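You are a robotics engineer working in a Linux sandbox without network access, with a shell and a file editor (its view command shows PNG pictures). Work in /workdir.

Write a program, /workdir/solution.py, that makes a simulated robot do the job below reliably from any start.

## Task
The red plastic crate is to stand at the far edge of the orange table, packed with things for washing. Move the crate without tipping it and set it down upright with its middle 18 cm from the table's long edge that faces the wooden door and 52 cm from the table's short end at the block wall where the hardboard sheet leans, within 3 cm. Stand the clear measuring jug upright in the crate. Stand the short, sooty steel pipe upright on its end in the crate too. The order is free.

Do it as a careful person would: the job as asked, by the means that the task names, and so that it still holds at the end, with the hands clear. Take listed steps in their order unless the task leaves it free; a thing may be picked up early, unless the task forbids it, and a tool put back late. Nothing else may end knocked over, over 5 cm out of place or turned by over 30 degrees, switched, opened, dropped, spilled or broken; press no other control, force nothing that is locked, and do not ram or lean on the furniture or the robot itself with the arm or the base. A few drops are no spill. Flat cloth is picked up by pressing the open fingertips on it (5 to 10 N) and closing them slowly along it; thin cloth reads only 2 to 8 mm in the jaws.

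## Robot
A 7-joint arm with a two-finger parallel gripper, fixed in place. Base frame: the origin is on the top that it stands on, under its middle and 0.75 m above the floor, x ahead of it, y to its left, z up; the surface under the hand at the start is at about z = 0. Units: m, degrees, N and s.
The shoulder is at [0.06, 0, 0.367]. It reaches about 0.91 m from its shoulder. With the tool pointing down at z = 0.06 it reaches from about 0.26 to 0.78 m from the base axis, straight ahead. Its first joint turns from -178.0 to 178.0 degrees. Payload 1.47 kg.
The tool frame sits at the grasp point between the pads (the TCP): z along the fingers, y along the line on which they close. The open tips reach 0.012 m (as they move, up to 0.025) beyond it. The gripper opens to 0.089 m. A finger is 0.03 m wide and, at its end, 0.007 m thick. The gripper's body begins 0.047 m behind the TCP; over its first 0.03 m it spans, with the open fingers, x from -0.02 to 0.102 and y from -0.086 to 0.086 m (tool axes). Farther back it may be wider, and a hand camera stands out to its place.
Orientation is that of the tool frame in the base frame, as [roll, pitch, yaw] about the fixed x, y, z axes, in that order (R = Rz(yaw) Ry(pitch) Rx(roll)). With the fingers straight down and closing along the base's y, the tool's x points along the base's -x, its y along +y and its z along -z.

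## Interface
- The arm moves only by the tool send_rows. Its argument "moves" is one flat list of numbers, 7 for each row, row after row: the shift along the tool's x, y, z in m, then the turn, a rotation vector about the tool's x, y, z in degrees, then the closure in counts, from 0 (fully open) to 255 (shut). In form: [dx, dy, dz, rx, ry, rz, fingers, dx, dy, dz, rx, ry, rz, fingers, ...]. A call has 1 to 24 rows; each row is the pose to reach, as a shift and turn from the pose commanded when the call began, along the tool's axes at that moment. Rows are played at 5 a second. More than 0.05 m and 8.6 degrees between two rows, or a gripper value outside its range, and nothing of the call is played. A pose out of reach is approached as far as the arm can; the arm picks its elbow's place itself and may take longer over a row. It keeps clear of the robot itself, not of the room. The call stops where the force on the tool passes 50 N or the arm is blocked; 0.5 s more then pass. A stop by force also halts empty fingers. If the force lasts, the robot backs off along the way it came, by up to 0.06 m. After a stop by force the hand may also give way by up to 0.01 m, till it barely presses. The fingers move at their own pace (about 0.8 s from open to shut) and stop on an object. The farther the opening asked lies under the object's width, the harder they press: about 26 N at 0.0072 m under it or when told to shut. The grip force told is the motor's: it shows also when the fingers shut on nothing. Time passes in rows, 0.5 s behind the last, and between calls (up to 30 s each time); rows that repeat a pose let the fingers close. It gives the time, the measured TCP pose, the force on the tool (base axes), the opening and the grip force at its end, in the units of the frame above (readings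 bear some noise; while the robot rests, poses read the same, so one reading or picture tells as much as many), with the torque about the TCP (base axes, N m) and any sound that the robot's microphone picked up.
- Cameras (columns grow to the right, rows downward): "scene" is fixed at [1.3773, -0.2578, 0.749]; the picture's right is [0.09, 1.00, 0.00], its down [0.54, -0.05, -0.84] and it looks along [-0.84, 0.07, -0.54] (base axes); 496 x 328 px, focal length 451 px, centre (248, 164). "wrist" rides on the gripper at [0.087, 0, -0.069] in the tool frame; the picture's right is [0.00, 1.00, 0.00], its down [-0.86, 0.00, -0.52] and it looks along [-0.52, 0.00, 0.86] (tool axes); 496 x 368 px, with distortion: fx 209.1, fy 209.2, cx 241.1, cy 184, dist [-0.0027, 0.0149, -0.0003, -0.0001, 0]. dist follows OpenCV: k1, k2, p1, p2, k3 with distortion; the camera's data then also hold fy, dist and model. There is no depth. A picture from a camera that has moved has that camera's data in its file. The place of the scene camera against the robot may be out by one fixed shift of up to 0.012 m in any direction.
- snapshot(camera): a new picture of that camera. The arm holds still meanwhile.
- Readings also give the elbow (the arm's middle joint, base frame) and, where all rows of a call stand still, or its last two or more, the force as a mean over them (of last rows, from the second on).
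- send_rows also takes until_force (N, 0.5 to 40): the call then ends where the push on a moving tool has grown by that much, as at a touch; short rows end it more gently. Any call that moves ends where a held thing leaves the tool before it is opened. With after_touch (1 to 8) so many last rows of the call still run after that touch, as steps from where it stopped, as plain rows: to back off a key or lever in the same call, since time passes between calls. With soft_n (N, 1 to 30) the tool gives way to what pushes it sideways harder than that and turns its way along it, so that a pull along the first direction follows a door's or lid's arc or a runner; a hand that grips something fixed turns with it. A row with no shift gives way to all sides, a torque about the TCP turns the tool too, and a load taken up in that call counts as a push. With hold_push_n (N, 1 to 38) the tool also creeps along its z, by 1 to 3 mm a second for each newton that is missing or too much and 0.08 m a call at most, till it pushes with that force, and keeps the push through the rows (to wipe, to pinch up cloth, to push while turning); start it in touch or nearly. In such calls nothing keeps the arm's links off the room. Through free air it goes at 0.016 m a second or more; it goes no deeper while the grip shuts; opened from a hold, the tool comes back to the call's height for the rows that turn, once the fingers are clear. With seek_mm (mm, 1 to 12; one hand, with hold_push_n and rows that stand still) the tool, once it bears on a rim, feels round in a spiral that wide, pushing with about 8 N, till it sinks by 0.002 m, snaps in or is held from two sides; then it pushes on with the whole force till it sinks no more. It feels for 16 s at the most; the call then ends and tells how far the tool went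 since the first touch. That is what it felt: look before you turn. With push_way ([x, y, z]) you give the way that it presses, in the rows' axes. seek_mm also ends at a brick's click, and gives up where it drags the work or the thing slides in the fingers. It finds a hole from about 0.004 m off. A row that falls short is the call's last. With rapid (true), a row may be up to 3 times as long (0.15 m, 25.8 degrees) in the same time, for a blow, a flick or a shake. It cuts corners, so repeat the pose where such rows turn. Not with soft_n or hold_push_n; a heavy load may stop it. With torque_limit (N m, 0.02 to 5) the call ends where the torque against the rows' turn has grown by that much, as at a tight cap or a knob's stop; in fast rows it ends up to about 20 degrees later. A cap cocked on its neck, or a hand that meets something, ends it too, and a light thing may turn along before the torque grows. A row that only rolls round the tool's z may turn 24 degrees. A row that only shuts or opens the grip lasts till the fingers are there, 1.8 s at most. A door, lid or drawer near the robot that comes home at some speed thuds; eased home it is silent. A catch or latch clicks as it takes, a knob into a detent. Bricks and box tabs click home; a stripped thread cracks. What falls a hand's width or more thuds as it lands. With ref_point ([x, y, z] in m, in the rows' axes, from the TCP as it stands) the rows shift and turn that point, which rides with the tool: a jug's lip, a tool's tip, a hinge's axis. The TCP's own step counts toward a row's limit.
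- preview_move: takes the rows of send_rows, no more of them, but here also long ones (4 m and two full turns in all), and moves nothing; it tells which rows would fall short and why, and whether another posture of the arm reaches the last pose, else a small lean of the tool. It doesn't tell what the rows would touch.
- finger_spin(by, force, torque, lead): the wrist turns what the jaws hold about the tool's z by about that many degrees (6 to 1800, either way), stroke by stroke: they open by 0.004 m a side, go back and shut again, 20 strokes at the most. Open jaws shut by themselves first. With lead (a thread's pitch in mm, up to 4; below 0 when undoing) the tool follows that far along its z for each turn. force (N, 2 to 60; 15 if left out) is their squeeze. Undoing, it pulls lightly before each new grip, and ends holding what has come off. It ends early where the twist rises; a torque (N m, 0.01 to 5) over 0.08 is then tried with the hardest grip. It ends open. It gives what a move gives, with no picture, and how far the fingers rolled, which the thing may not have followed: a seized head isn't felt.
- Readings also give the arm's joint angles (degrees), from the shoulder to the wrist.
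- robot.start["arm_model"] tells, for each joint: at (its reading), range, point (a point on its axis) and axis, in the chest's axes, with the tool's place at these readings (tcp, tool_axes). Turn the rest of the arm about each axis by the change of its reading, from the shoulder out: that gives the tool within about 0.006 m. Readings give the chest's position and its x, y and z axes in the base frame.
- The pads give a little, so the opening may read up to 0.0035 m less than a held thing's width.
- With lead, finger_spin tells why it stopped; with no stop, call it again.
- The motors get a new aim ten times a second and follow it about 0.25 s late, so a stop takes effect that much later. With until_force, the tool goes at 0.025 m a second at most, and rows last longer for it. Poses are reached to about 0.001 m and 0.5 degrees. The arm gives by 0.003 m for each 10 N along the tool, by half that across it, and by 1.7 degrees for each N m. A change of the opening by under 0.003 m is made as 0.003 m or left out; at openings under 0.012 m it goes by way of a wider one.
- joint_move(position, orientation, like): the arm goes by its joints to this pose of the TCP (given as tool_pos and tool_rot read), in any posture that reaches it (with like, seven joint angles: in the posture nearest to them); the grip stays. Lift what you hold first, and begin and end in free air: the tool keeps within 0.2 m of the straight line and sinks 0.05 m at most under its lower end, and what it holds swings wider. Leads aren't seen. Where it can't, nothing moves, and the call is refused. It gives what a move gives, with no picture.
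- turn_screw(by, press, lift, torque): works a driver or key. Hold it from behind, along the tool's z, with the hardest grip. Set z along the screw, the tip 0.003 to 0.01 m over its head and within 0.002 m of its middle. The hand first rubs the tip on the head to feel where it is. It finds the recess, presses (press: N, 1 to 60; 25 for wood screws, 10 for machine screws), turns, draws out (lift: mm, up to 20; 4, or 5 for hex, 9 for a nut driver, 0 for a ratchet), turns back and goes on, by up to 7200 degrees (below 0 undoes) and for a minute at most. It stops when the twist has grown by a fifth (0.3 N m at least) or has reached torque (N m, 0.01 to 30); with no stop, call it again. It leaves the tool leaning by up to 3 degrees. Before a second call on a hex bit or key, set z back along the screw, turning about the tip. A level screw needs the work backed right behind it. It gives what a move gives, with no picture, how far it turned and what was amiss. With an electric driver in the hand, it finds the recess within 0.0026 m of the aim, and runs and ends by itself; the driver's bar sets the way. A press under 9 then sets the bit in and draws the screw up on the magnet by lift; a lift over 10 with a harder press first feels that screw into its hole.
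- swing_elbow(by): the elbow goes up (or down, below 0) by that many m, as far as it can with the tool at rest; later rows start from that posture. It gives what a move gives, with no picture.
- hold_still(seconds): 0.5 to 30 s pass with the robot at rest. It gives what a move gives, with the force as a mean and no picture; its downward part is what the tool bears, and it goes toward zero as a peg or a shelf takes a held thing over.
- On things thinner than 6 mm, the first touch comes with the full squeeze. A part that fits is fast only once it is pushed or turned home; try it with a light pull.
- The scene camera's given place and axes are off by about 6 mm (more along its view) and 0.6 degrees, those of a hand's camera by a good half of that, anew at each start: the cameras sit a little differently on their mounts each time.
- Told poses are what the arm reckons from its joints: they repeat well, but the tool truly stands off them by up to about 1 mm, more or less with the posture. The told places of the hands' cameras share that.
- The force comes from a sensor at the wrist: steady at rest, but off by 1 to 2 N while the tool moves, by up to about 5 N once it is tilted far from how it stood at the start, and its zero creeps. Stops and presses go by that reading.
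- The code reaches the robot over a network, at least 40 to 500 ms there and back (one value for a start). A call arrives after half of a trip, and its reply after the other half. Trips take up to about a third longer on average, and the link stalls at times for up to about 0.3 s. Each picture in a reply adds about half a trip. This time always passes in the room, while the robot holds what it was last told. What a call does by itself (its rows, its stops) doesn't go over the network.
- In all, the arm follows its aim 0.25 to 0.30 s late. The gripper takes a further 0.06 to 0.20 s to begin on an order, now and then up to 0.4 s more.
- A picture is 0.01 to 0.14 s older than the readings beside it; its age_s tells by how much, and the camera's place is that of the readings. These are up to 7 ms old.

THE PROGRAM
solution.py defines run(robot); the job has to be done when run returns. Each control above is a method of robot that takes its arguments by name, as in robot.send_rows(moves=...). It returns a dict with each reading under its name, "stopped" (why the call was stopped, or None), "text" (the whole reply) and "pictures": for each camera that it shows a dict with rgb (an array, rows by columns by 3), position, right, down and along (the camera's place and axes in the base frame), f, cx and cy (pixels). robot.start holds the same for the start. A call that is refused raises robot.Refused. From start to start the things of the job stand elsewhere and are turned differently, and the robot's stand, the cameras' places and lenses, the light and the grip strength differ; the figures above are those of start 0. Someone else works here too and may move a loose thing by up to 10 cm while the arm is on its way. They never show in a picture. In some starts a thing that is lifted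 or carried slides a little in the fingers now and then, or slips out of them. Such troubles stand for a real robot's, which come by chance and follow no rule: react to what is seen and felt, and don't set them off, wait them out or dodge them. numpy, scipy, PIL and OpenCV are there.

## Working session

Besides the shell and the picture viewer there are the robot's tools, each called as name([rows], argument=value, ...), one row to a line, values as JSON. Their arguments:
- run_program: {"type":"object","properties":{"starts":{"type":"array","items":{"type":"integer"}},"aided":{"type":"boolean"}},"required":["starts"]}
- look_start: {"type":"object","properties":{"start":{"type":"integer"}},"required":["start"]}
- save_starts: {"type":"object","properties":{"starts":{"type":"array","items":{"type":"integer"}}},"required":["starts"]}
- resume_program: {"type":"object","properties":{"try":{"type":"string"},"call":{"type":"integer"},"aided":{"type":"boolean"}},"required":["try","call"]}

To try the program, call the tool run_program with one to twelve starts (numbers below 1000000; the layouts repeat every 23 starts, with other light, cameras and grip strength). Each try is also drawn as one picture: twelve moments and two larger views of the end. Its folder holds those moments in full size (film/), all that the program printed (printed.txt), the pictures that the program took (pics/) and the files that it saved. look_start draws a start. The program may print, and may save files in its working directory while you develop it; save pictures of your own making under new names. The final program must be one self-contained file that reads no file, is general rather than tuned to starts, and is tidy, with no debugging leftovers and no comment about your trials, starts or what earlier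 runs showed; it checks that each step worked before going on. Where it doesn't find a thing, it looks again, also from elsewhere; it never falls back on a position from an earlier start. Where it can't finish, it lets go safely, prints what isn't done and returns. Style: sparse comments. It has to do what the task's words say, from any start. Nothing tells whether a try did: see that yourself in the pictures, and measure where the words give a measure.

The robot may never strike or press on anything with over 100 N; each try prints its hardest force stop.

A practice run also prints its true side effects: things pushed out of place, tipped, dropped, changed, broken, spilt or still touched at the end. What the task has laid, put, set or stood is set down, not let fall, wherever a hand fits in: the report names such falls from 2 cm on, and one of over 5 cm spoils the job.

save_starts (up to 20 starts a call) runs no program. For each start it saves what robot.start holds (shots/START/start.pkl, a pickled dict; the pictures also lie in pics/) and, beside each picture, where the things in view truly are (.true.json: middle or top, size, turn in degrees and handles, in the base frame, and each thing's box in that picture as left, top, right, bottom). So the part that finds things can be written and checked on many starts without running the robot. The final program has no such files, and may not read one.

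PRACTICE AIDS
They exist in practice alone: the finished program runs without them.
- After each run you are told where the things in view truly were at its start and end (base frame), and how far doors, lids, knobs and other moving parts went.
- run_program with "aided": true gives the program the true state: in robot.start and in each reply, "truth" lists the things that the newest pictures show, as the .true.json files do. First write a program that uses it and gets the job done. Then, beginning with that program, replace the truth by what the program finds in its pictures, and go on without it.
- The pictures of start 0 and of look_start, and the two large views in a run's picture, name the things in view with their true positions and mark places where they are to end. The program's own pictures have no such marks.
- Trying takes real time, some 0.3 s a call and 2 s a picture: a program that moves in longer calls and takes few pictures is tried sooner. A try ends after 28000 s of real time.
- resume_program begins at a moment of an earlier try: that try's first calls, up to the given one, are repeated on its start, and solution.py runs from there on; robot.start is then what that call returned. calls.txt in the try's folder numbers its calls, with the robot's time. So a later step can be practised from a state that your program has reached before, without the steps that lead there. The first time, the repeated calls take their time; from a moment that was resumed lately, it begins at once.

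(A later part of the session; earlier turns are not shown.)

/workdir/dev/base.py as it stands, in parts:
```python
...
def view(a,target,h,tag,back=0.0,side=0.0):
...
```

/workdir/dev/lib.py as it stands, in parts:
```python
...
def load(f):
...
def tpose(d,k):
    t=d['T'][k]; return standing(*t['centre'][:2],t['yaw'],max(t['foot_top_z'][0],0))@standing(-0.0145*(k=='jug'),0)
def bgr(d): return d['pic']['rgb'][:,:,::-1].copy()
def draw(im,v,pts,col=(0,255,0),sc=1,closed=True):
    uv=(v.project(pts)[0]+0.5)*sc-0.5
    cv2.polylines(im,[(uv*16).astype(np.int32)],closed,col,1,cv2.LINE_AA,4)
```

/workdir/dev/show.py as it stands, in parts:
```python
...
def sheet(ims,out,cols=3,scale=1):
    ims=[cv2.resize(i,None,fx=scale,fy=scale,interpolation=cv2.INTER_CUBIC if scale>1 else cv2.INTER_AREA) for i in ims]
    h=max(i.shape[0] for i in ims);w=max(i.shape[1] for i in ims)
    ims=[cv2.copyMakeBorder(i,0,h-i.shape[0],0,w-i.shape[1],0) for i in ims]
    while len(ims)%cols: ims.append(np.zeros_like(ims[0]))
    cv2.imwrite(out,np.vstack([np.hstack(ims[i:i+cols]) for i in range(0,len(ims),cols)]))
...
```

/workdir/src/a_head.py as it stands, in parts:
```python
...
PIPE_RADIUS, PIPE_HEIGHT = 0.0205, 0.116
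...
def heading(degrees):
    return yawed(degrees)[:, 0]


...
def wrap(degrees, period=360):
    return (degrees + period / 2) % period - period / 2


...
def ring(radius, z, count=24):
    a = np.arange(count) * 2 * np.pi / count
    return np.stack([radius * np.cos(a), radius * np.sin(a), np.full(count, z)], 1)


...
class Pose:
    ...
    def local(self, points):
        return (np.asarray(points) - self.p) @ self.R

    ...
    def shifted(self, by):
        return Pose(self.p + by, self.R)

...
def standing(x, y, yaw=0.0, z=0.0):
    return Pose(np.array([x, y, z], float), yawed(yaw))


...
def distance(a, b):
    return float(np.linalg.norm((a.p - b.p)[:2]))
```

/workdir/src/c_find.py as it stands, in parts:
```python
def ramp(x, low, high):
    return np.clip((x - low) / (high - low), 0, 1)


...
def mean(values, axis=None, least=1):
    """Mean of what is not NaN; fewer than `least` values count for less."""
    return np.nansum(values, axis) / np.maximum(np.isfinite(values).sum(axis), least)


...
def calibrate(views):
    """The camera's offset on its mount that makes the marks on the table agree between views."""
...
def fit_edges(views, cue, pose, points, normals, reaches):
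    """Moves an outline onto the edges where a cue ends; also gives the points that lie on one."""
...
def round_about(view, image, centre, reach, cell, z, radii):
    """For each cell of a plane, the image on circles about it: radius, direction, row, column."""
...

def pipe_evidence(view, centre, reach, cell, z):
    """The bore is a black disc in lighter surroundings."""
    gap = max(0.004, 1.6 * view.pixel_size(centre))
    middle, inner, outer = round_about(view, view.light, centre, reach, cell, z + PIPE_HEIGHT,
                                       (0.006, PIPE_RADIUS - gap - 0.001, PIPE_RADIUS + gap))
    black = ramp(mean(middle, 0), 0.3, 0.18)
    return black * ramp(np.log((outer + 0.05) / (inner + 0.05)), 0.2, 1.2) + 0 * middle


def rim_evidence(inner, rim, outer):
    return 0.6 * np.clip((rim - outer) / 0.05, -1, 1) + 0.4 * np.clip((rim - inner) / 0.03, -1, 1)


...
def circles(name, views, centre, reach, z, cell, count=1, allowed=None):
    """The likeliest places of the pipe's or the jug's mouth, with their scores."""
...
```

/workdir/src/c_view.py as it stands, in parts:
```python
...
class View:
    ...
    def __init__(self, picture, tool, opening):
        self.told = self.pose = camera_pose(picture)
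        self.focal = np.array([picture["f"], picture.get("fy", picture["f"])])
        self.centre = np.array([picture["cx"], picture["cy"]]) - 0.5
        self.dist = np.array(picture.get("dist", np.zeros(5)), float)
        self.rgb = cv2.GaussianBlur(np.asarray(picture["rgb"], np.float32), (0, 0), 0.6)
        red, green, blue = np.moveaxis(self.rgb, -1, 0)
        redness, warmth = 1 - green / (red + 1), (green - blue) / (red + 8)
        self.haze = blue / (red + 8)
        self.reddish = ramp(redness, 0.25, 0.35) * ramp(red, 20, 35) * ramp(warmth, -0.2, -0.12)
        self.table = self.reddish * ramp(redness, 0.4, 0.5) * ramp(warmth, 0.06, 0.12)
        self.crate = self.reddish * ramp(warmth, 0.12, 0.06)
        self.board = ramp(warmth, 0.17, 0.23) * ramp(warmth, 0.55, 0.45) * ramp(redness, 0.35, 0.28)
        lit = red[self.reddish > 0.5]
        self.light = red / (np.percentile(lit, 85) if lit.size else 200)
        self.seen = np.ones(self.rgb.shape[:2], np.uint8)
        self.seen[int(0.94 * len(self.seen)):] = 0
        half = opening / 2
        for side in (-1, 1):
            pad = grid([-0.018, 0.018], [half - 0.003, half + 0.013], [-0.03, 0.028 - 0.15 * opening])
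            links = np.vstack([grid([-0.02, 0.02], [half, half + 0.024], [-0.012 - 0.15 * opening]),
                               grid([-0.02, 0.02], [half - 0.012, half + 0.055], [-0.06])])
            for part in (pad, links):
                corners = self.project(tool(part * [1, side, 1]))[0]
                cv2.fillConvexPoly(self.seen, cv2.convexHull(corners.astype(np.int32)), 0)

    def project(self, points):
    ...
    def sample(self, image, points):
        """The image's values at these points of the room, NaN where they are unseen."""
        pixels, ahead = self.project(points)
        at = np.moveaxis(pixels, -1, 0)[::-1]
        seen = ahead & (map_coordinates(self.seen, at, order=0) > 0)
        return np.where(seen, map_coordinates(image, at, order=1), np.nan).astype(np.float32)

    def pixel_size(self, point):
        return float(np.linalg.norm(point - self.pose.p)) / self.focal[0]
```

View /workdir/dev/v.png

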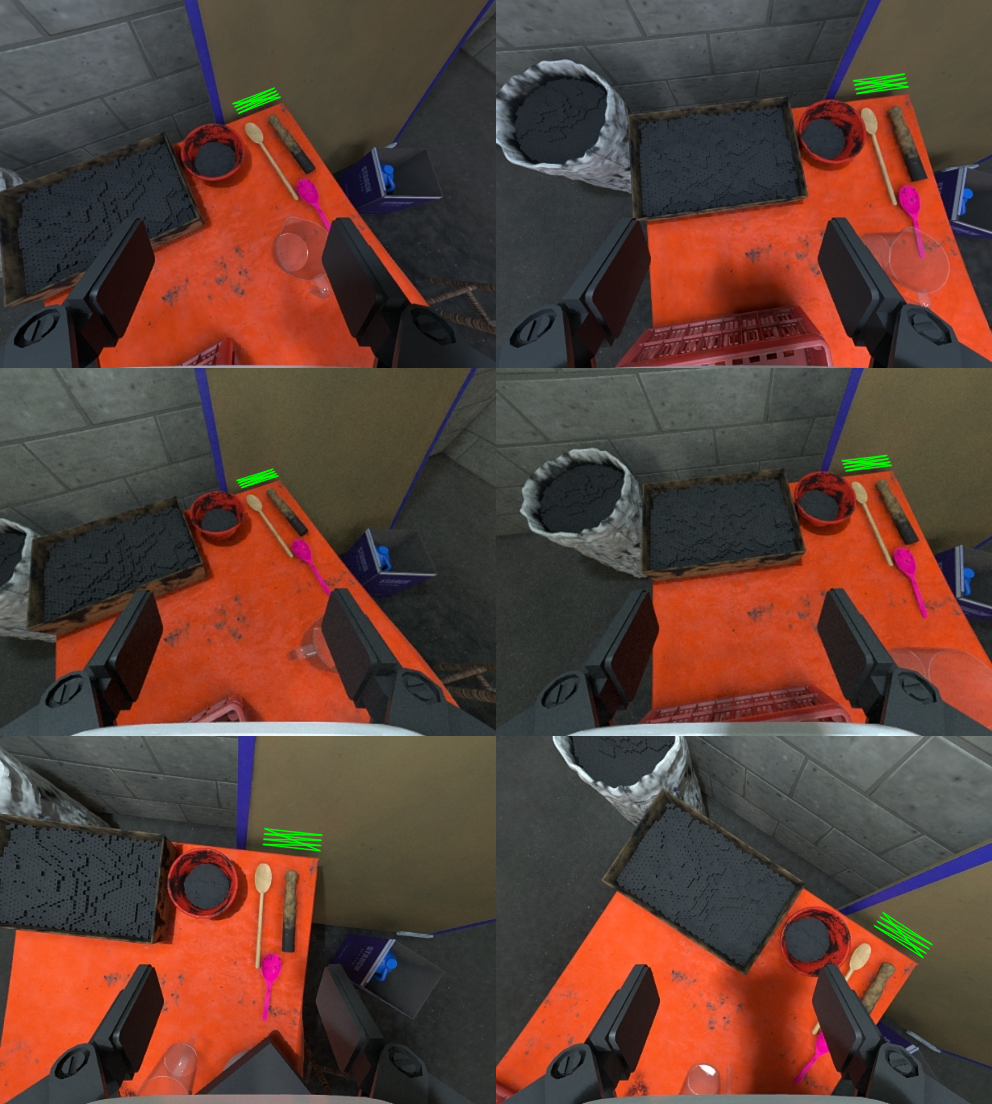

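```bash
cd /workdir; cat > dev/t.py <<'EOF'
exec(open('dev/lib.py').read())
def st(v,P):
    c=np.array([np.nanmedian(v.sample(v.rgb[...,k].copy(),P)) for k in range(3)]); return f"{c.round().astype(int)} r{1-c[1]/(c[0]+1):.2f} w{(c[1]-c[2])/(c[0]+8):.2f}"
for f in sorted(glob.glob('runs/01[01]*/log.pkl')):
    L,T=load(f); tb=T@standing(0.85,0.14); v=L[8]['v']
    print(f[5:16],'board',st(v,tb(BOARD_STRIP+[0.03,0,0])),'wall',st(v,tb(BOARD_STRIP+[0.4,0.6,0])),'table',st(v,tb(BOARD_STRIP+[-.45,0.3,0])),'crate',st(L[11]['v'],tpose(L[11],'crate')(CRATE_EDGE[0]-0.006*CRATE_EDGE[1])))
R=[]
for i in range(40):
    s=pickle.load(open(f'shots/{i}/start.pkl','rb')); im=s['pictures']['wrist']['rgb'].astype(float)
    r,g,b=np.moveaxis(im,-1,0); m=(1-g/(r+1)>0.5)&(g>b)&(r>120)
    c=np.median(im[m],0); R.append([*c,1-c[1]/(c[0]+1),(c[1]-c[2])/(c[0]+8),c[2]/(c[0]+8),m.mean()])
R=np.array(R); print(np.percentile(R,[0,10,50,90,100],axis=0))
EOF
python dev/t.py
```

```text
010_start11 board [87 75 54] r0.14 w0.23 wall [ 97 100  97] r-0.02 w0.03 table [190  69  39] r0.64 w0.15 crate [169  87  87] r0.49 w-0.00
010_start7/ board [92 85 61] r0.09 w0.23 wall [-9223372036854775808 -9223372036854775808 -9223372036854775808] rnan wnan table [147  67  48] r0.55 w0.12 crate [162  79  80] r0.52 w-0.01
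011_start10 board [100  88  63] r0.13 w0.23 wall [105 112 108] r-0.06 w0.04 table [245  91  56] r0.63 w0.14 crate [175  83  82] r0.53 w0.00
011_start13 board [99 91 66] r0.09 w0.24 wall [110 122 119] r-0.10 w0.02 table [224  87  50] r0.61 w0.16 crate [172  79  77] r0.54 w0.01
011_start16 board [77 68 48] r0.13 w0.24 wall [-9223372036854775808 -9223372036854775808 -9223372036854775808] rnan wnan table [150  59  36] r0.61 w0.14 crate [148  64  59] r0.57 w0.03
011_start17 board [104  93  63] r0.12 w0.27 wall [112 119 109] r-0.05 w0.08 table [231  90  53] r0.61 w0.15 crate [187  95  90] r0.50 w0.03
011_start19 board [83 76 54] r0.09 w0.24 wall [-9223372036854775808 -9223372036854775808 -9223372036854775808] rnan wnan table [156  61  37] r0.61 w0.14 crate [147  66  63] r0.56 w0.02
011_start2/ board [92 82 63] r0.12 w0.19 wall [ 93  99 102] r-0.05 w-0.03 table [205  77  54] r0.62 w0.11 crate [119  44  45] r0.63 w-0.00
011_start27 board [88 79 55] r0.11 w0.25 wall [91 97 92] r-0.06 w0.06 table [192  70  40] r0.64 w0.15 crate [166  85  84] r0.49 w0.01
011_start8/ board [102  90  65] r0.12 w0.23 wall [-9223372036854775808 -9223372036854775808 -9223372036854775808] rnan wnan table [203  79  48] r0.61 w0.15 crate [191  94  93] r0.51 w0.01
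[[145.     50.     26.      0.579   0.097   0.148   0.091]
 [161.9    55.9    29.9     0.613   0.131   0.167   0.158]
 [193.5    68.5    37.5     0.643   0.159   0.188   0.362]
 [220.     82.1    45.      0.665   0.172   0.223   0.497]
 [231.     88.     51.      0.679   0.183   0.273   0.602]]/workdir/dev/t.py:3: RuntimeWarning: All-NaN slice encountered
  c=np.array([np.nanmedian(v.sample(v.rgb[...,k].copy(),P)) for k in range(3)]); return f"{c.round().astype(int)} r{1-c[1]/(c[0]+1):.2f} w{(c[1]-c[2])/(c[0]+8):.2f}"
/workdir/dev/t.py:3: RuntimeWarning: invalid value encountered in cast
  c=np.array([np.nanmedian(v.sample(v.rgb[...,k].copy(),P)) for k in range(3)]); return f"{c.round().astype(int)} r{1-c[1]/(c[0]+1):.2f} w{(c[1]-c[2])/(c[0]+8):.2f}"
```

```bash
cd /workdir; python - <<'EOF'
s=open('src/c_view.py').read()
a=s.index('        self.table = self.reddish'); b=s.index('        self.seen = np.ones')
s=s[:a]+'''        lit = self.reddish > 0.5
        tint, level = (np.percentile(warmth[lit], 70), np.percentile(red[lit], 85)) if lit.any() else (0.15, 200)
        tint = np.clip(tint, 0.1, 0.19)
        orange = ramp(warmth, 0.4 * tint, 0.75 * tint)
        self.table = self.reddish * orange * ramp(redness, 0.4, 0.5)
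        self.crate = self.reddish * (1 - orange)
        self.board = ramp(warmth, tint, tint + 0.05) * ramp(warmth, 0.55, 0.45) * ramp(redness, 0.35, 0.28)
        self.light = red / level
'''+s[b:]
open('src/c_view.py','w').write(s)
EOF
cat > dev/t.py <<'EOF'
exec(open('dev/lib.py').read())
ims=[]
for f in sorted(glob.glob('runs/01[01]*/log.pkl')):
    L,T=load(f)
    for d in L:
        if d['tag']=='top pipe' and tpose(d,'pipe').p[2]>0.005:
            u=d['v'].project(tpose(d,'pipe')([0,0,0.116]))[0].astype(int)
            im=cv2.copyMakeBorder(bgr(d),70,70,70,70,0)[u[1]:u[1]+140,u[0]:u[0]+140]; ims.append(im)
            print(d['v'].rgb[u[1],u[0]].round(), d['v'].light[u[1],u[0]].round(2),end=' ')
sheet(ims,'dev/v.png',5,2)
EOF
python dev/t.py
```

```text
[17.  8.  7.] 0.08 [7. 0. 0.] 0.03 [18.  6.  5.] 0.08 [12.  2.  2.] 0.06 [16.  1.  0.] 0.08 [25. 13. 10.] 0.11 [3. 0. 0.] 0.01 [27.  8.  6.] 0.14 [5. 0. 0.] 0.02 [9. 0. 0.] 0.04 
```

View /workdir/dev/v.png

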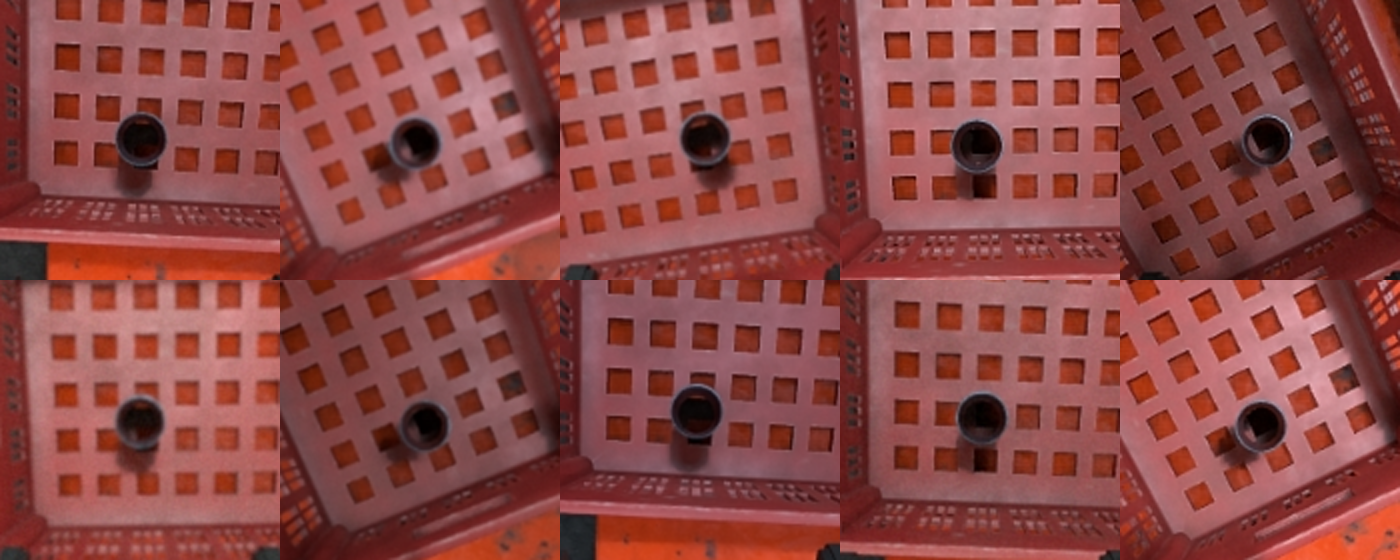

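```bash
cd /workdir; python - <<'EOF'
s=open('src/c_find.py').read()
a=s.index('def pipe_evidence'); b=s.index('def rim_evidence')
s=s[:a]+'''def pipe_evidence(view, centre, reach, cell, z):
    """The bore is a black disc in lighter, reddish surroundings."""
    gap = max(0.004, 1.6 * view.pixel_size(centre))
    radii = 0.006, PIPE_RADIUS - gap - 0.001, PIPE_RADIUS + gap
    middle, inner, outer = round_about(view, view.light, centre, reach, cell, z + PIPE_HEIGHT, radii)
    around = round_about(view, view.reddish, centre, reach, cell, z + PIPE_HEIGHT, (PIPE_RADIUS + 2 * gap,))[0]
    black = ramp(mean(middle, 0), 0.28, 0.16) * ramp(mean(around, 0), 0.3, 0.6)
    return black * ramp(np.log((outer + 0.05) / (inner + 0.05)), 0.2, 1.0)


'''+s[b:]
open('src/c_find.py','w').write(s)
EOF
timeout 550 python dev/vis_test.py 'runs/01[01]*/log.pkl' | cut -c1-420
cat > dev/t.py <<'EOF'
exec(open('dev/lib.py').read())
ims=[]
for f in sorted(glob.glob('runs/01[01]*/log.pkl'))[:4]:
    L,T=load(f)
    for d in [d for d in L if d['tag'] in('high crate','near crate','around crate','held crate')][:4]:
        im=bgr(d); draw(im,d['v'],tpose(d,'crate')(np.array([[.2,.15,.17],[.2,0,.17],[.2,-.15,.17],[.1,-.15,.17],[0,-.15,.17],[-.1,-.15,.17],[-.2,-.15,.17],[-.2,0,.17],[-.2,.15,.17],[-.1,.15,.17],[0,.15,.17],[.1,.15,.17]]))); ims.append(im)
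sheet(ims,'dev/v.png',4,0.75)
EOF
python dev/t.py
```

```text
010_start11 table [-20.  25.] 1.5 goal [-4.3 -4.5] crate 2.3 pipe 0.67@1 0.38@194 0.34@529 jug 0.61@5 0.31@557 0.30@384 7s
010_start7/ table [-5. -5.] 0.0 goal [-2.6 -2.4] crate 7.0 pipe 0.99@2 0.42@619 0.41@559 jug 0.67@3 0.31@407 0.30@514 7s
011_start10 table [-20.  25.] 1.5 goal [-2.5 -4. ] crate 2.1 pipe 0.98@4 0.38@325 0.36@403 jug 0.61@2 0.33@375 0.32@607 7s
011_start13 table [-17.735  19.099] 0.0 goal [-6.4 -5.6] crate 0.3 pipe 0.86@2 0.31@529 0.31@260 jug 0.59@2 0.35@579 0.35@476 6s
011_start16 table [-5. -5.] 0.0 goal [-3.1 -3.9] crate 3.5 pipe 0.89@4 0.51@548 0.41@363 jug 0.58@4 0.32@433 0.31@467 6s
011_start17 table [-17.735  19.099] 0.0 goal [-2.4 -4.8] crate 3.6 pipe 0.96@2 0.29@311 0.24@435 jug 0.51@5 0.38@497 0.33@429 7s
011_start19 table [-5. -5.] 0.0 goal [-2.3 -5. ] crate 2.3 pipe 1.00@1 0.49@672 0.40@510 jug 0.83@1 0.36@673 0.31@622 7s
011_start2/ table [-10.  25.] 1.5 goal [-5.4 -2.6] crate 5.4 pipe 1.00@1 0.38@845 0.33@264 jug 0.45@5 0.35@577 0.33@376 7s
011_start27 table [-20.  25.] 1.5 goal [-4.  -5.2] crate 2.3 pipe 0.97@3 0.37@196 0.35@538 jug 0.51@4 0.30@323 0.30@661 7s
011_start8/ table [-43.191  23.342] 3.0 goal [-3.3 -6.4] crate 1.4 pipe 0.99@1 0.42@407 0.30@227 jug 0.78@3 0.40@363 0.39@384 7s
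top pipe 1.00@1(0.00) 1.00@1(0.00) 1.00@2(0.00) 1.00@2(0.04) 0.99@3(0.00) 0.99@4(0.14) 0.95@3(0.21) 1.00@2(0.05) 0.99@2(0.09) 0.99@2(0.45) 1.00@2(0.00) 0.98@2(0.00) 0.98@2(0.09) 0.98@2(0.07) 0.97@2(0.22) 0.97@2(0.66) 0.97@3(0.43) 0.98@3(0.47) 0.80@3(0.22) 0.85@1(0.22)
top jug 0.89@2(0.31)y1/1.1 0.88@2(0.34)y1/1.1 0.96@1(0.30)y1/1.2 0.96@1(0.45)y1/1.0 0.90@2(0.41)y0/0.8 0.92@2(0.41)y0/1.0 0.85@2(0.37)y0/1.0 0.87@0(0.36)y-1/0.8 0.90@0(0.43)y1/0.8 0.86@2(0.39)y0/1.0 0.88@2(0.47)y0/1.3 0.91@2(0.29)y0/0.7 0.93@0(0.36)y0/0.8 0.96@1(0.34)y0/1.1 0.94@1(0.40)y0/1.1 0.92@4(0.35)y0/0.9 0.88@5(0.37)y0/0.9 0.93@2(0.42)y0/1.0 0.92@2(0.44)y0/1.0 0.82@1(0.33)y-2/0.9 0.83@2(0.40)y0/0.8 0.76@3(0.40
top crate 2/-0.2 1/0.1 1/0.0 4/-0.4 4/0.2 4/0.2 3/0.1 3/0.1 4/0.2 4/0.2 6/0.2 0/-0.1 1/0.0 1/0.1 2/0.2 4/0.6 3/0.6 2/-0.1 1/-0.1 2/-0.0 2/0.0 2/0.4 2/0.3 4/-0.1 4/-0.3 4/-0.0 4/-0.0 2/0.0 1/0.0 0/-0.0 0/0.1 1/-0.1 1/0.0 0/-0.0
high crate -- -- -- -- -- -- -- -- 5/-0.0 6/-0.1 -- --
near crate -- -- -- -- -- 27/0.3 -- -- -- -- -- --
around crate -- -- -- -- -- -- -- -- -- -- -- --
high pipe 1.00@3(0.17) 0.75@4(0.28) 1.00@2(0.16) 1.00@3(0.05) 1.00@1(0.00) 1.00@2(0.01) 1.00@2(0.33) 1.00@1(0.51) 1.00@2(0.10) 1.00@2(0.33)
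near pipe 1.00@4(0.57) 0.67@5(0.35) 0.97@4(0.25) 1.00@3(0.25) 0.99@2(0.42) 0.99@2(0.14) 1.00@4(0.49) 1.00@1(0.33) 1.00@3(0.75) 1.00@4(0.30)
around pipe 1.00@4(0.67) 0.43@52(0.15) 1.00@2(0.35) 1.00@3(0.25) 0.99@3(0.33) 1.00@3(0.25) 0.87@3(0.51) 0.88@2(0.14) 1.00@2(0.50) 0.96@2(0.57)
left pipe in 0.47@3(0.33) 0.35@5(0.09) 0.24@144(0.10) 0.33@3(0.12) 0.53@150(0.14) 0.33@133(0.19) 0.24@3(0.23) 0.59@147(0.52) 0.98@2(0.14) 0.11@85(0.11)
top pipe in 0.78@1(0.50) 0.70@2(0.07) 0.71@3(0.25) 0.80@3(0.08) 0.74@2(0.47) 0.71@1(0.19) 0.68@2(0.05) 0.79@2(0.65) 0.83@2(0.32) 0.75@2(0.05)
high jug 0.94@2(0.38)y-1/0.6 0.84@3(0.38)y-1/1.0 0.94@2(0.43)y-2/0.2 0.85@2(0.43)y-4/0.6 0.78@2(0.47)y1/0.9 0.74@3(0.43)y0/0.8 0.85@0(0.48)y0/0.9 0.82@1(0.48)y2/0.8 0.62@5(0.41)y0/0.5 0.92@2(0.45)y0/1.0 0.78@2(0.47)y-2/0.8 0.88@1(0.47)y1/0.8
near jug 0.94@2(0.45)y-1/0.5 0.83@3(0.46)y-1/0.3 0.74@1(0.42)y2/0.2 0.89@2(0.40)y0/0.4 0.93@2(0.52)y1/0.3 0.80@2(0.59)y0/0.4 0.99@0(0.60)y0/0.8 0.81@1(0.51)y140/0.0 0.52@5(0.41)y94/0.1 0.73@2(0.45)y52/0.2 0.84@2(0.47)y0/0.9 0.91@1(0.48)y-1/0.5
around jug 0.94@2(0.49)y-1/0.4 0.55@1(0.46)y137/0.2 0.77@1(0.48)y164/0.1 0.67@2(0.48)y-51/0.7 0.77@3(0.46)y-2/0.5 0.82@1(0.46)y-76/0.0 0.77@3(0.53)y146/0.2 0.51@84(0.48)y134/0.4 0.67@2(0.47)y140/0.0 0.50@53(0.46)y159/0.0
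left jug in 0.72@2(0.55)y-2/0.5 0.66@1(0.52)y2/0.3 0.76@1(0.52)y1/0.2 0.74@2(0.47)y1/0.6 0.79@2(0.48)y0/0.4 0.67@1(0.50)y1/0.6 0.69@3(0.47)y2/0.4 0.66@4(0.44)y-112/0.0 0.68@1(0.49)y-176/0.1 0.86@0(0.57)y-2/0.3
top jug in 0.60@2(0.46)y0/0.9 0.71@2(0.44)y0/0.9 0.75@2(0.48)y1/0.6 0.76@2(0.47)y-1/0.9 0.59@2(0.46)y0/0.3 0.69@1(0.45)y-1/0.7 0.64@1(0.45)y0/1.1 0.75@2(0.42)y0/1.1 0.73@2(0.48)y0/0.9 0.63@2(0.44)y-2/0.6
```

View /workdir/dev/v.png

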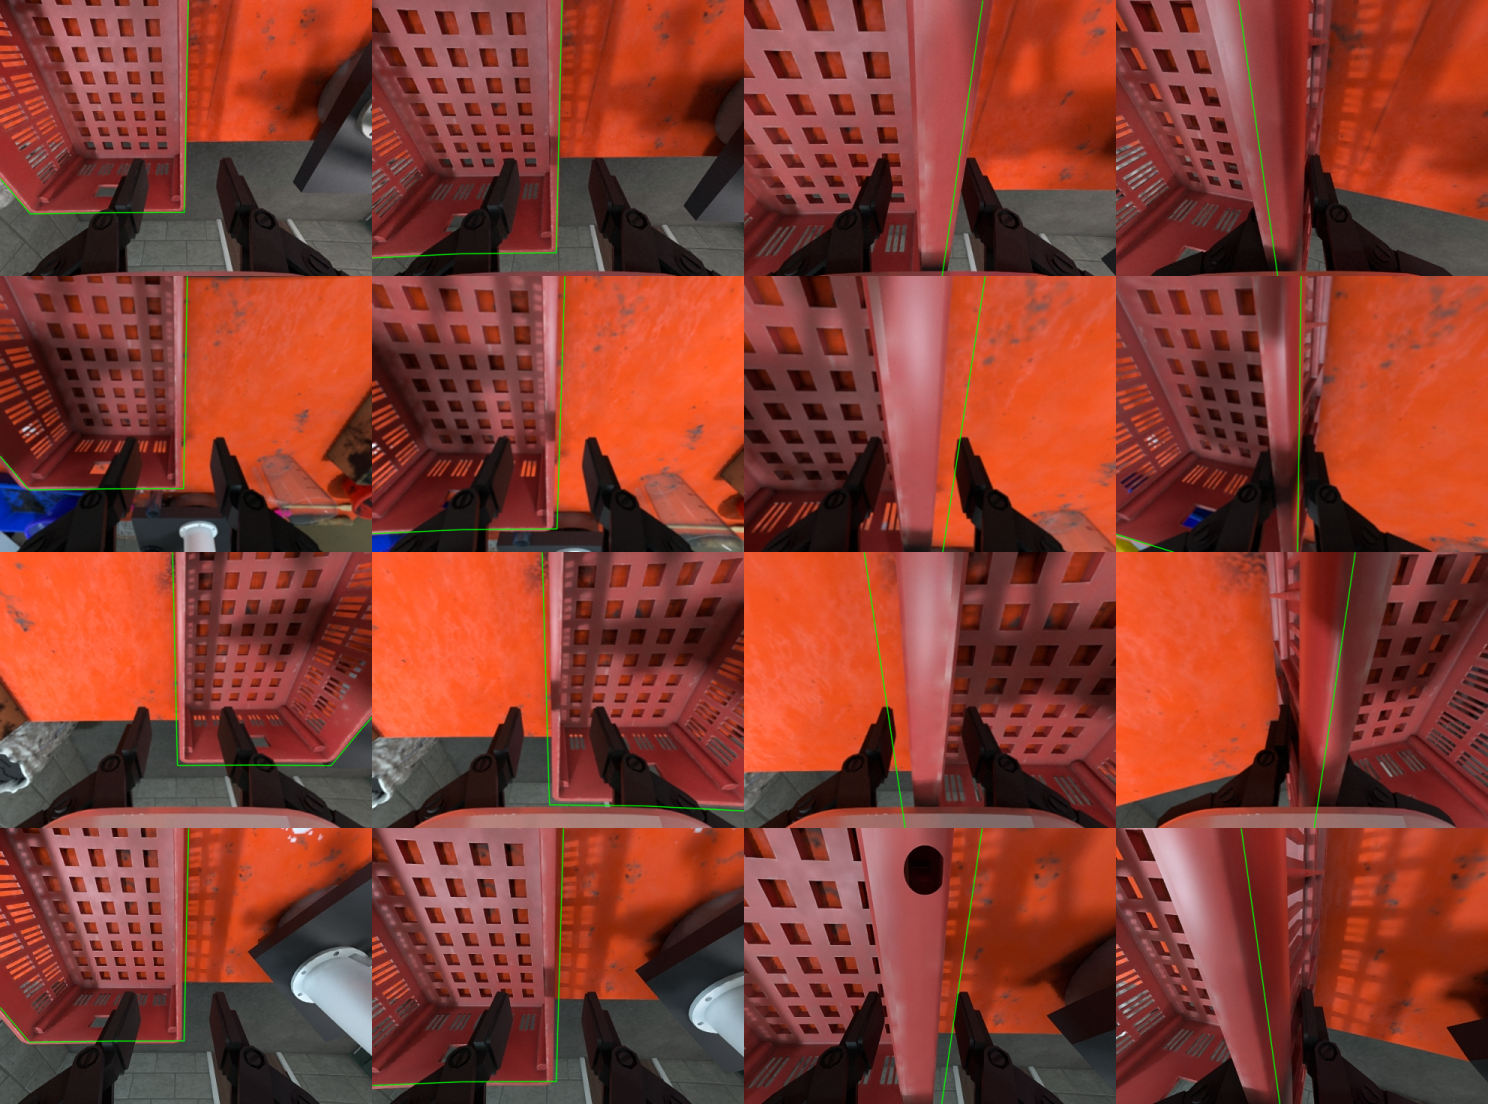

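```bash
cd /workdir; cat > dev/t.py <<'EOF'
exec(open('dev/lib.py').read())
ims=[]
for f,tags in [('010_start7',['high pipe','near pipe','around pipe']),('011_start2',['near pipe','around jug']),('011_start27',['near pipe','near jug']),('011_start8',['around jug']),('011_start19',['near jug','around jug']),('010_start11',['around jug','around pipe'])]:
    L,T=load(f'runs/{f}/log.pkl')
    e=calibrate([d['v'] for d in L[1:12]])
    for tg in tags:
        d=[d for d in L if d['tag']==tg][-1]; v=d['v']; v.pose=v.told@e; n=tg.split()[1]
        im=bgr(d); im[v.seen==0]//=2
        draw(im,v,tpose(d,n)(ring(*((0.0205,0.116) if n=='pipe' else (0.062,0.145)),48))); cv2.putText(im,f+tg,(5,18),0,0.5,(0,255,255),1); ims.append(im)
sheet(ims,'dev/v.png',3,1)
for f in sorted(glob.glob('runs/01[01]*/log.pkl')):
    L,T=load(f); e=calibrate([d['v'] for d in L[1:12]]); o=''
    for d in L:
        if d['tag'] in('high crate','near crate'):
            v=d['v']; v.pose=v.told@e; tp=tpose(d,'crate')
            c,found=fit_edges([v],'crate',tp.shifted([0.004,0.003,0]),*CRATE_EDGE,(0.016,0.01))
            o+=f" {d['tag'][:1]} {np.abs(CRATE_EDGE[1][found]).sum(0)[:2]} {1000*tp.local(c.p)[:2].round(3)} {wrap(c.yaw-tp.yaw):.1f}"
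    print(f[5:16],o)
EOF
python dev/t.py
```

```text
010_start11  h [ 9. 53.] [5. 1.] 0.3 n [ 8. 48.] [5. 0.] 0.2
010_start7/  h [ 3. 48.] [-2. -0.] -0.0 n [ 0. 43.] [-9. -0.] 0.2
011_start10  h [12. 59.] [ 2. -2.] 0.1 n [ 7. 45.] [ 2. -0.] -0.2 h [11. 49.] [ 4. -1.] 0.4 n [ 9. 46.] [ 2. -0.] 0.5
011_start13  h [10. 57.] [3. 1.] 0.1 n [ 0. 48.] [5. 0.] 0.0
011_start16  h [ 2. 54.] [-5.  1.] 0.0 n [ 0. 37.] [4. 0.] 0.3
011_start17  h [10. 55.] [4. 0.] 0.3 n [ 0. 48.] [5. 0.] 0.3
011_start19  h [ 6. 48.] [-1. -1.] -0.1 n [ 7. 32.] [-6. -2.] 0.3
011_start2/  h [13. 49.] [ 5. -2.] -0.0 n [ 8. 46.] [ 5. -1.] -0.1 h [13. 55.] [ 6. -0.] -0.1 n [ 7. 46.] [ 6. -1.] -0.0
011_start27  h [10. 59.] [4. 0.] 0.2 n [ 8. 47.] [ 3. -0.] 0.3
011_start8/  h [ 4. 38.] [-1. -1.] 0.0 n [ 7. 33.] [-13.  -1.] 0.4
```

View /workdir/dev/v.png

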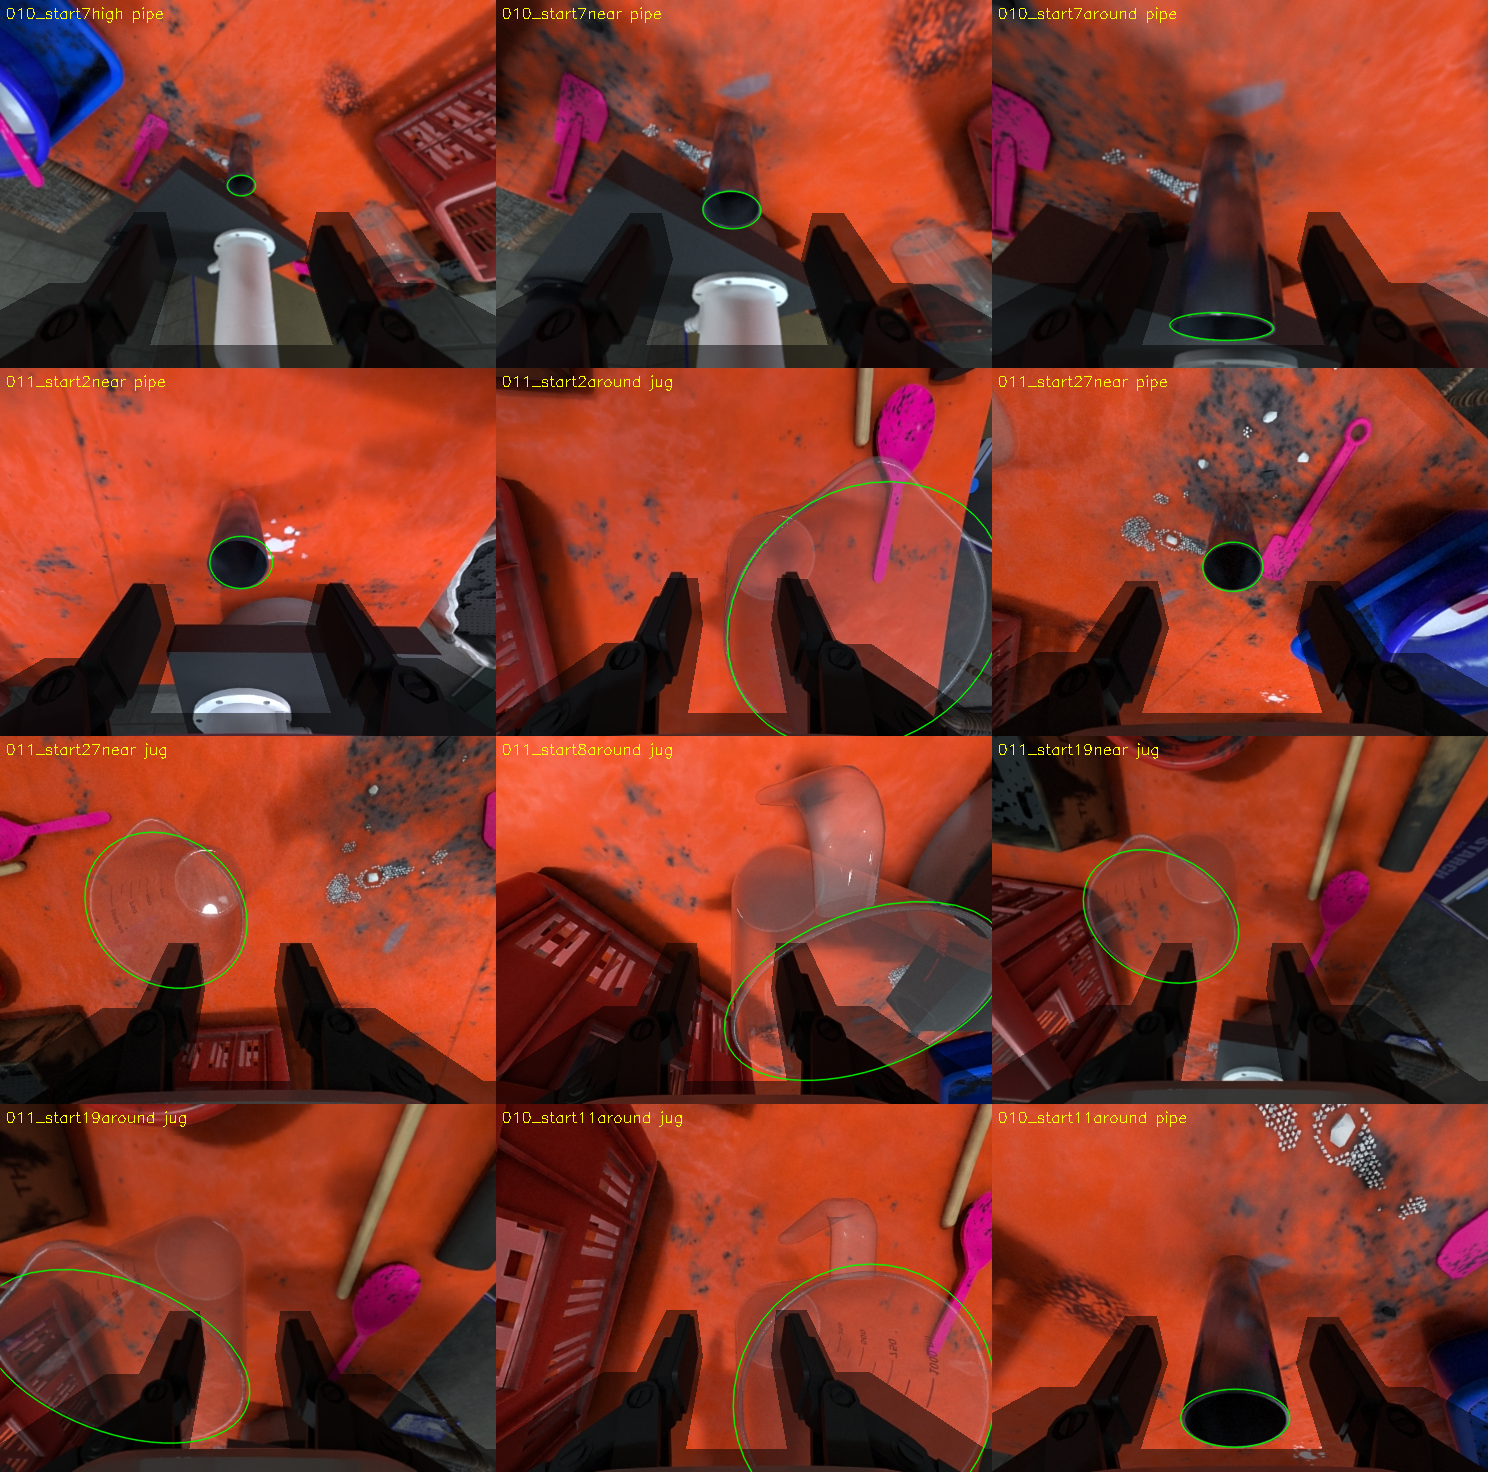

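```bash
cd /workdir; cat > dev/t.py <<'EOF'
exec(open('dev/lib.py').read())
import collections
S=collections.defaultdict(list); F=collections.defaultdict(list); rng=np.random.default_rng(0)
for f in sorted(glob.glob('runs/01[01]*/log.pkl')):
    L,T=load(f); e=calibrate([d['v'] for d in L[1:12]]); e8=calibrate([d['v'] for d in L[1:9]])
    print((1000*e.p).round(1),(1000*e8.p).round(1),np.degrees(Rotation.from_matrix(e.R.T@e8.R).magnitude()).round(2))
    for d in L:
        w=d['tag'].split()
        if len(w)<2 or w[0] not in('top','high','near','around','lifted','over') or w[1]=='crate': continue
        n=w[1]; tp=tpose(d,n); v=d['v']; v.pose=v.told@e; z=tp.p[2]
        s,p=circles(n,[v],tp.p+[0.002,0.002,0],0.01,z,0.001)[0]
        k=d['tag']+' in'*int(0.02>z>0.005)
        S[k].append(f"{s:.2f}@{1000*distance(p,tp):.0f}")
        for _ in range(12): F[k].append(circles(n,[v],tp.p+rng.uniform(0.03,0.1)*heading(rng.uniform(0,360)),0.01,z,0.001)[0][0])
for k in S: print(k,' '.join(S[k]),'| false',np.percentile(F[k],[50,90,97,100]).round(2))
EOF
python dev/t.py
```

```text
[-1.5  1.   2.6] [-1.6 -2.5  1.1] 0.18
[ 4.1 -1.4  0.3] [  0.1 576.  626.3] 124.05
[-3.3  1.8 -1.7] [-2.4  1.9 -1. ] 0.06
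[ 3.8 -2.7  4.4] [ 4.3 -2.4  4.6] 0.03
[-4.8 -1.2 -8. ] [  0.6 577.1 626. ] 118.26
[-0.5  1.6 -5.1] [-0.3  3.4 -4.4] 0.08
[-1.1 -4.1 -7.4] [ -0.4 574.3 628. ] 71.15
[-1.3  7.7  7.8] [0.7 3.5 6.3] 0.23
[-1.4  2.1  2.1] [-1.3  1.1  2.2] 0.04
[ 1.6 -4.4 -3.2] [ -1.6 573.9 627.8] 100.91
top pipe 1.00@1 1.00@2 1.00@2 1.00@2 0.99@2 0.99@4 0.97@3 1.00@1 1.00@2 1.00@2 1.00@1 0.98@1 0.99@1 0.99@1 0.98@2 0.97@1 0.98@3 0.99@4 0.79@3 0.85@1 | false [0.   0.   0.   0.15]
top jug 0.91@2 0.91@3 0.94@0 0.95@0 0.92@3 0.94@2 0.87@2 0.89@0 0.90@1 0.90@2 0.91@1 0.93@1 0.93@0 0.95@0 0.95@0 0.93@4 0.87@5 0.93@1 0.90@1 0.82@1 0.85@1 0.80@0 | false [0.18 0.23 0.26 0.36]
high pipe 1.00@2 0.77@3 1.00@2 1.00@3 1.00@1 1.00@2 1.00@1 1.00@0 1.00@2 1.00@2 | false [0.   0.   0.06 0.23]
near pipe 1.00@4 0.69@5 0.98@4 1.00@3 0.99@2 1.00@1 1.00@4 1.00@1 1.00@3 1.00@4 | false [0.   0.07 0.22 0.75]
around pipe 1.00@2 0.11@7 1.00@2 1.00@2 1.00@3 1.00@4 0.89@4 0.91@1 1.00@3 0.95@1 | false [0.   0.13 0.24 0.38]
lifted pipe 0.75@3 0.00@11 0.89@1 0.07@8 0.89@1 0.81@5 0.33@8 0.05@3 0.83@5 0.38@8 | false [0.   0.16 0.28 0.35]
over pipe 0.00@11 0.00@11 0.56@11 0.00@11 0.00@11 0.09@10 0.00@11 0.04@9 0.00@11 0.00@11 | false [0.   0.19 0.39 0.58]
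top pipe in 0.79@2 0.71@2 0.70@1 0.81@2 0.74@2 0.72@1 0.69@1 0.80@1 0.82@1 0.75@2 | false [0.   0.   0.   0.01]
high jug 0.95@2 0.83@2 0.94@1 0.90@1 0.79@2 0.77@4 0.85@1 0.85@1 0.72@5 0.85@2 0.79@1 0.90@1 | false [0.2  0.27 0.32 0.35]
near jug 0.93@2 0.83@2 0.82@1 0.92@1 0.93@2 0.85@2 0.97@0 0.81@1 0.57@5 0.79@1 0.85@1 0.91@1 | false [0.25 0.34 0.37 0.45]
around jug 0.96@1 0.58@1 0.86@1 0.66@1 0.80@3 0.84@1 0.83@3 0.50@6 0.68@3 0.45@2 | false [0.28 0.4  0.46 0.51]
lifted jug 0.62@1 0.40@2 0.65@6 0.33@6 0.48@2 0.67@1 0.36@4 0.47@5 0.30@6 0.52@2 | false [0.29 0.4  0.47 0.54]
over jug 0.44@5 0.00@11 0.14@9 0.10@11 0.00@11 0.47@2 0.42@7 0.34@6 0.15@8 0.13@14 | false [0.25 0.44 0.5  0.55]
top jug in 0.58@1 0.70@1 0.74@2 0.73@2 0.57@0 0.71@1 0.65@1 0.76@3 0.74@1 0.61@1 | false [0.27 0.33 0.38 0.44]
```

```bash
cd /workdir; grep -l "STOP" runs/011*/trace.txt | head -0; for d in runs/01[01]*; do echo $d $(wc -c < $d/printed.txt) $(grep -h "Trying" $d/printed.txt | tr '\n' ';'); done; grep -n "crate" runs/010_start7/printed.txt | head -30; sed -n 28,50p runs/011_start16/trace.txt | cut -c1-220
```

```text
runs/010_start11 2818
runs/010_start7 2789
runs/011_start10 32 Trying again: the jug has moved;
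runs/011_start13 0
runs/011_start16 0
runs/011_start17 0
runs/011_start19 0
runs/011_start2 0
runs/011_start27 0
runs/011_start8 59 Trying again: the hand met something on its way to the jug;
1:49 crate shut [0.5851, 0.0692, 0.1257] [-179.0, 0.0, -0.3] F [0.1, 1.0, 0.2] 0.0107 27.1 | [0.586, 0.211, 0.085] 0.0 0 [0.0, 0.17]
2:50 crate lift 0.004 3.5 [0.5855, 0.0672, 0.1274] [-177.6, 0.1, 0.0] F [-0.3, 0.4, -5.5] 0.0101 28.0 | [0.586, 0.209, 0.086] 0.0 0 [0.0, 0.172]
3:52 crate lift 0.007 5.5 [0.5861, 0.069, 0.1323] [-176.2, 0.0, 0.1] F [0.6, -0.5, -9.0] 0.0111 27.6 | [0.586, 0.211, 0.088] 0.0 1 [0.0, 0.176]
4:53 crate lift 0.009 6.1 [0.5866, 0.0685, 0.135] [-173.8, -0.1, 0.1] F [0.0, -0.3, -9.6] 0.0132 27.8 | [0.587, 0.21, 0.089] 0.0 2 [0.0, 0.179]
5:54 crate lift 0.011 9.1 [0.586, 0.0686, 0.1371] [-171.0, 0.0, 0.1] F [-0.9, 0.0, -9.7] 0.0151 27.5 | [0.586, 0.211, 0.09] 0.0 2 [0.0, 0.181]
6:55 crate lift 0.013 11.8 [0.5856, 0.0691, 0.1387] [-168.7, 0.1, -0.2] F [-0.1, 0.0, -10.7] 0.0164 27.5 | [0.586, 0.212, 0.093] 0.0 1 [0.005, 0.182]
7:57 crate lift 0.02 13.0 [0.5892, 0.0678, 0.1556] [-165.6, -0.6, 0.1] F [2.0, 0.1, -0.9] 0.0176 27.3 | [0.587, 0.213, 0.085] 0.0 0 [0.0, 0.17]
8:63 crate carried [0.5637, -0.3017, 0.1512] [-166.0, -0.5, 0.1] F [-1.3, 6.4, 20.3] 0.0101 27.7 | [0.561, -0.147, 0.111] 0.0 11 [-0.001, 0.222]
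9:64 crate touch [0.5646, -0.3034, 0.1537] [-168.0, -0.5, 0.1] F [0.7, 1.5, -4.1] 0.0124 28.5 | [0.562, -0.153, 0.097] 0.0 5 [-0.001, 0.195]
10:66 crate level [0.5652, -0.3027, 0.1541] [-177.5, -0.4, -0.1] F [2.8, 0.0, 2.3] 0.0101 28.3 | [0.563, -0.159, 0.085] 0.0 0 [0.0, 0.17]
28 send_ reach:crate<move_crate t42 [0.4915, 0.1701, 0.1266] F[0.1, 0.1, 0.4] o0.0539
29 snaps reach:crate<move_crate #14
30 hold_ force<move_crate t43 [0.4915, 0.1701, 0.1265] F[0.1, 0.0, 0.3] o0.0539
31 send_ set_opening<move_crate t45 [0.4919, 0.1704, 0.1268] F[0.1, 0.5, 0.4] o0.0108
32 send_ move_crate t46 [0.4889, 0.1694, 0.1269] F[0.4, 0.2, -5.1] o0.0099 |crate ([0.489, 0.313, 0.085], 0.0, 0, 0.0)
33 send_ move_crate t47 [0.4925, 0.171, 0.1325] F[-0.2, 0.2, -9.0] o0.0108 |crate ([0.49, 0.314, 0.088], 1.0, 1, 0.0)
34 send_ move_crate t48 [0.4905, 0.1706, 0.1356] F[0.4, 0.2, -9.3] o0.0123 |crate ([0.489, 0.314, 0.089], 0.0, 2, 0.0)
35 send_ move_crate t49 [0.4909, 0.1698, 0.1365] F[0.1, 0.0, -9.3] o0.0141 |crate ([0.49, 0.313, 0.089], 0.0, 2, 0.0)
36 send_ move_crate t50 [0.4912, 0.1715, 0.1382] F[0.1, -0.1, -9.9] o0.0161 |crate ([0.49, 0.314, 0.09], 0.0, 2, 0.0)
37 send_ move_crate t53 [0.4915, 0.1691, 0.1494] F[-0.2, -0.6, -10.1] o0.0165 |crate ([0.49, 0.316, 0.113], 0.0, 3, 0.019)
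38 snaps move_crate #15
39 hold_ force<move_crate t54 [0.4915, 0.1689, 0.1498] F[0.2, 0.0, -9.9] o0.0165 |crate ([0.49, 0.315, 0.113], 0.0, 3, 0.02)
40 send_ move_crate t60 [0.5598, -0.0428, 0.1463] F[0.0, 0.2, -10.1] o0.0165 |crate ([0.559, 0.102, 0.104], 0.0, 0, 0.018)
41 send_ move_crate t65 [0.5594, -0.3037, 0.1464] F[0.2, 0.2, -10.1] o0.0165 |crate ([0.559, -0.159, 0.104], 0.0, 0, 0.018)
42 send_ move_crate t68 [0.5602, -0.3041, 0.128] F[0.0, 0.2, -9.0] o0.0167 STOP stopped in row 13: the force on the tool changed by as much as was ask |crate ([0.56, -0.159, 0.085], 0.0, 0, 0.0)
43 send_ move_crate t70 [0.5602, -0.3027, 0.1293] F[1.6, 0.5, -1.1] o0.0099
44 send_ set_opening<release:crate<move_crate t73 [0.5589, -0.3038, 0.1281] F[0.3, 0.1, 0.2] o0.0444
45 send_ release:crate<move_crate t75 [0.5584, -0.3079, 0.2104] F[0.1, -0.2, 0.2] o0.0444
46 send_ rise<release:crate<move_crate t76 [0.5592, -0.3077, 0.2898] F[0.1, -0.1, -0.2] o0.0444
47 joint travel<look_at<locate:crate t78 [0.5059, -0.1427, 0.4849] F[-0.3, -0.4, 0.2] o0.0444
48 snaps look_at<locate:crate #16
49 joint travel<look_at<locate:pipe t82 [0.2933, 0.0508, 0.364] F[-0.4, -0.1, 0.3] o0.0444
50 snaps look_at<locate:pipe #17
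```

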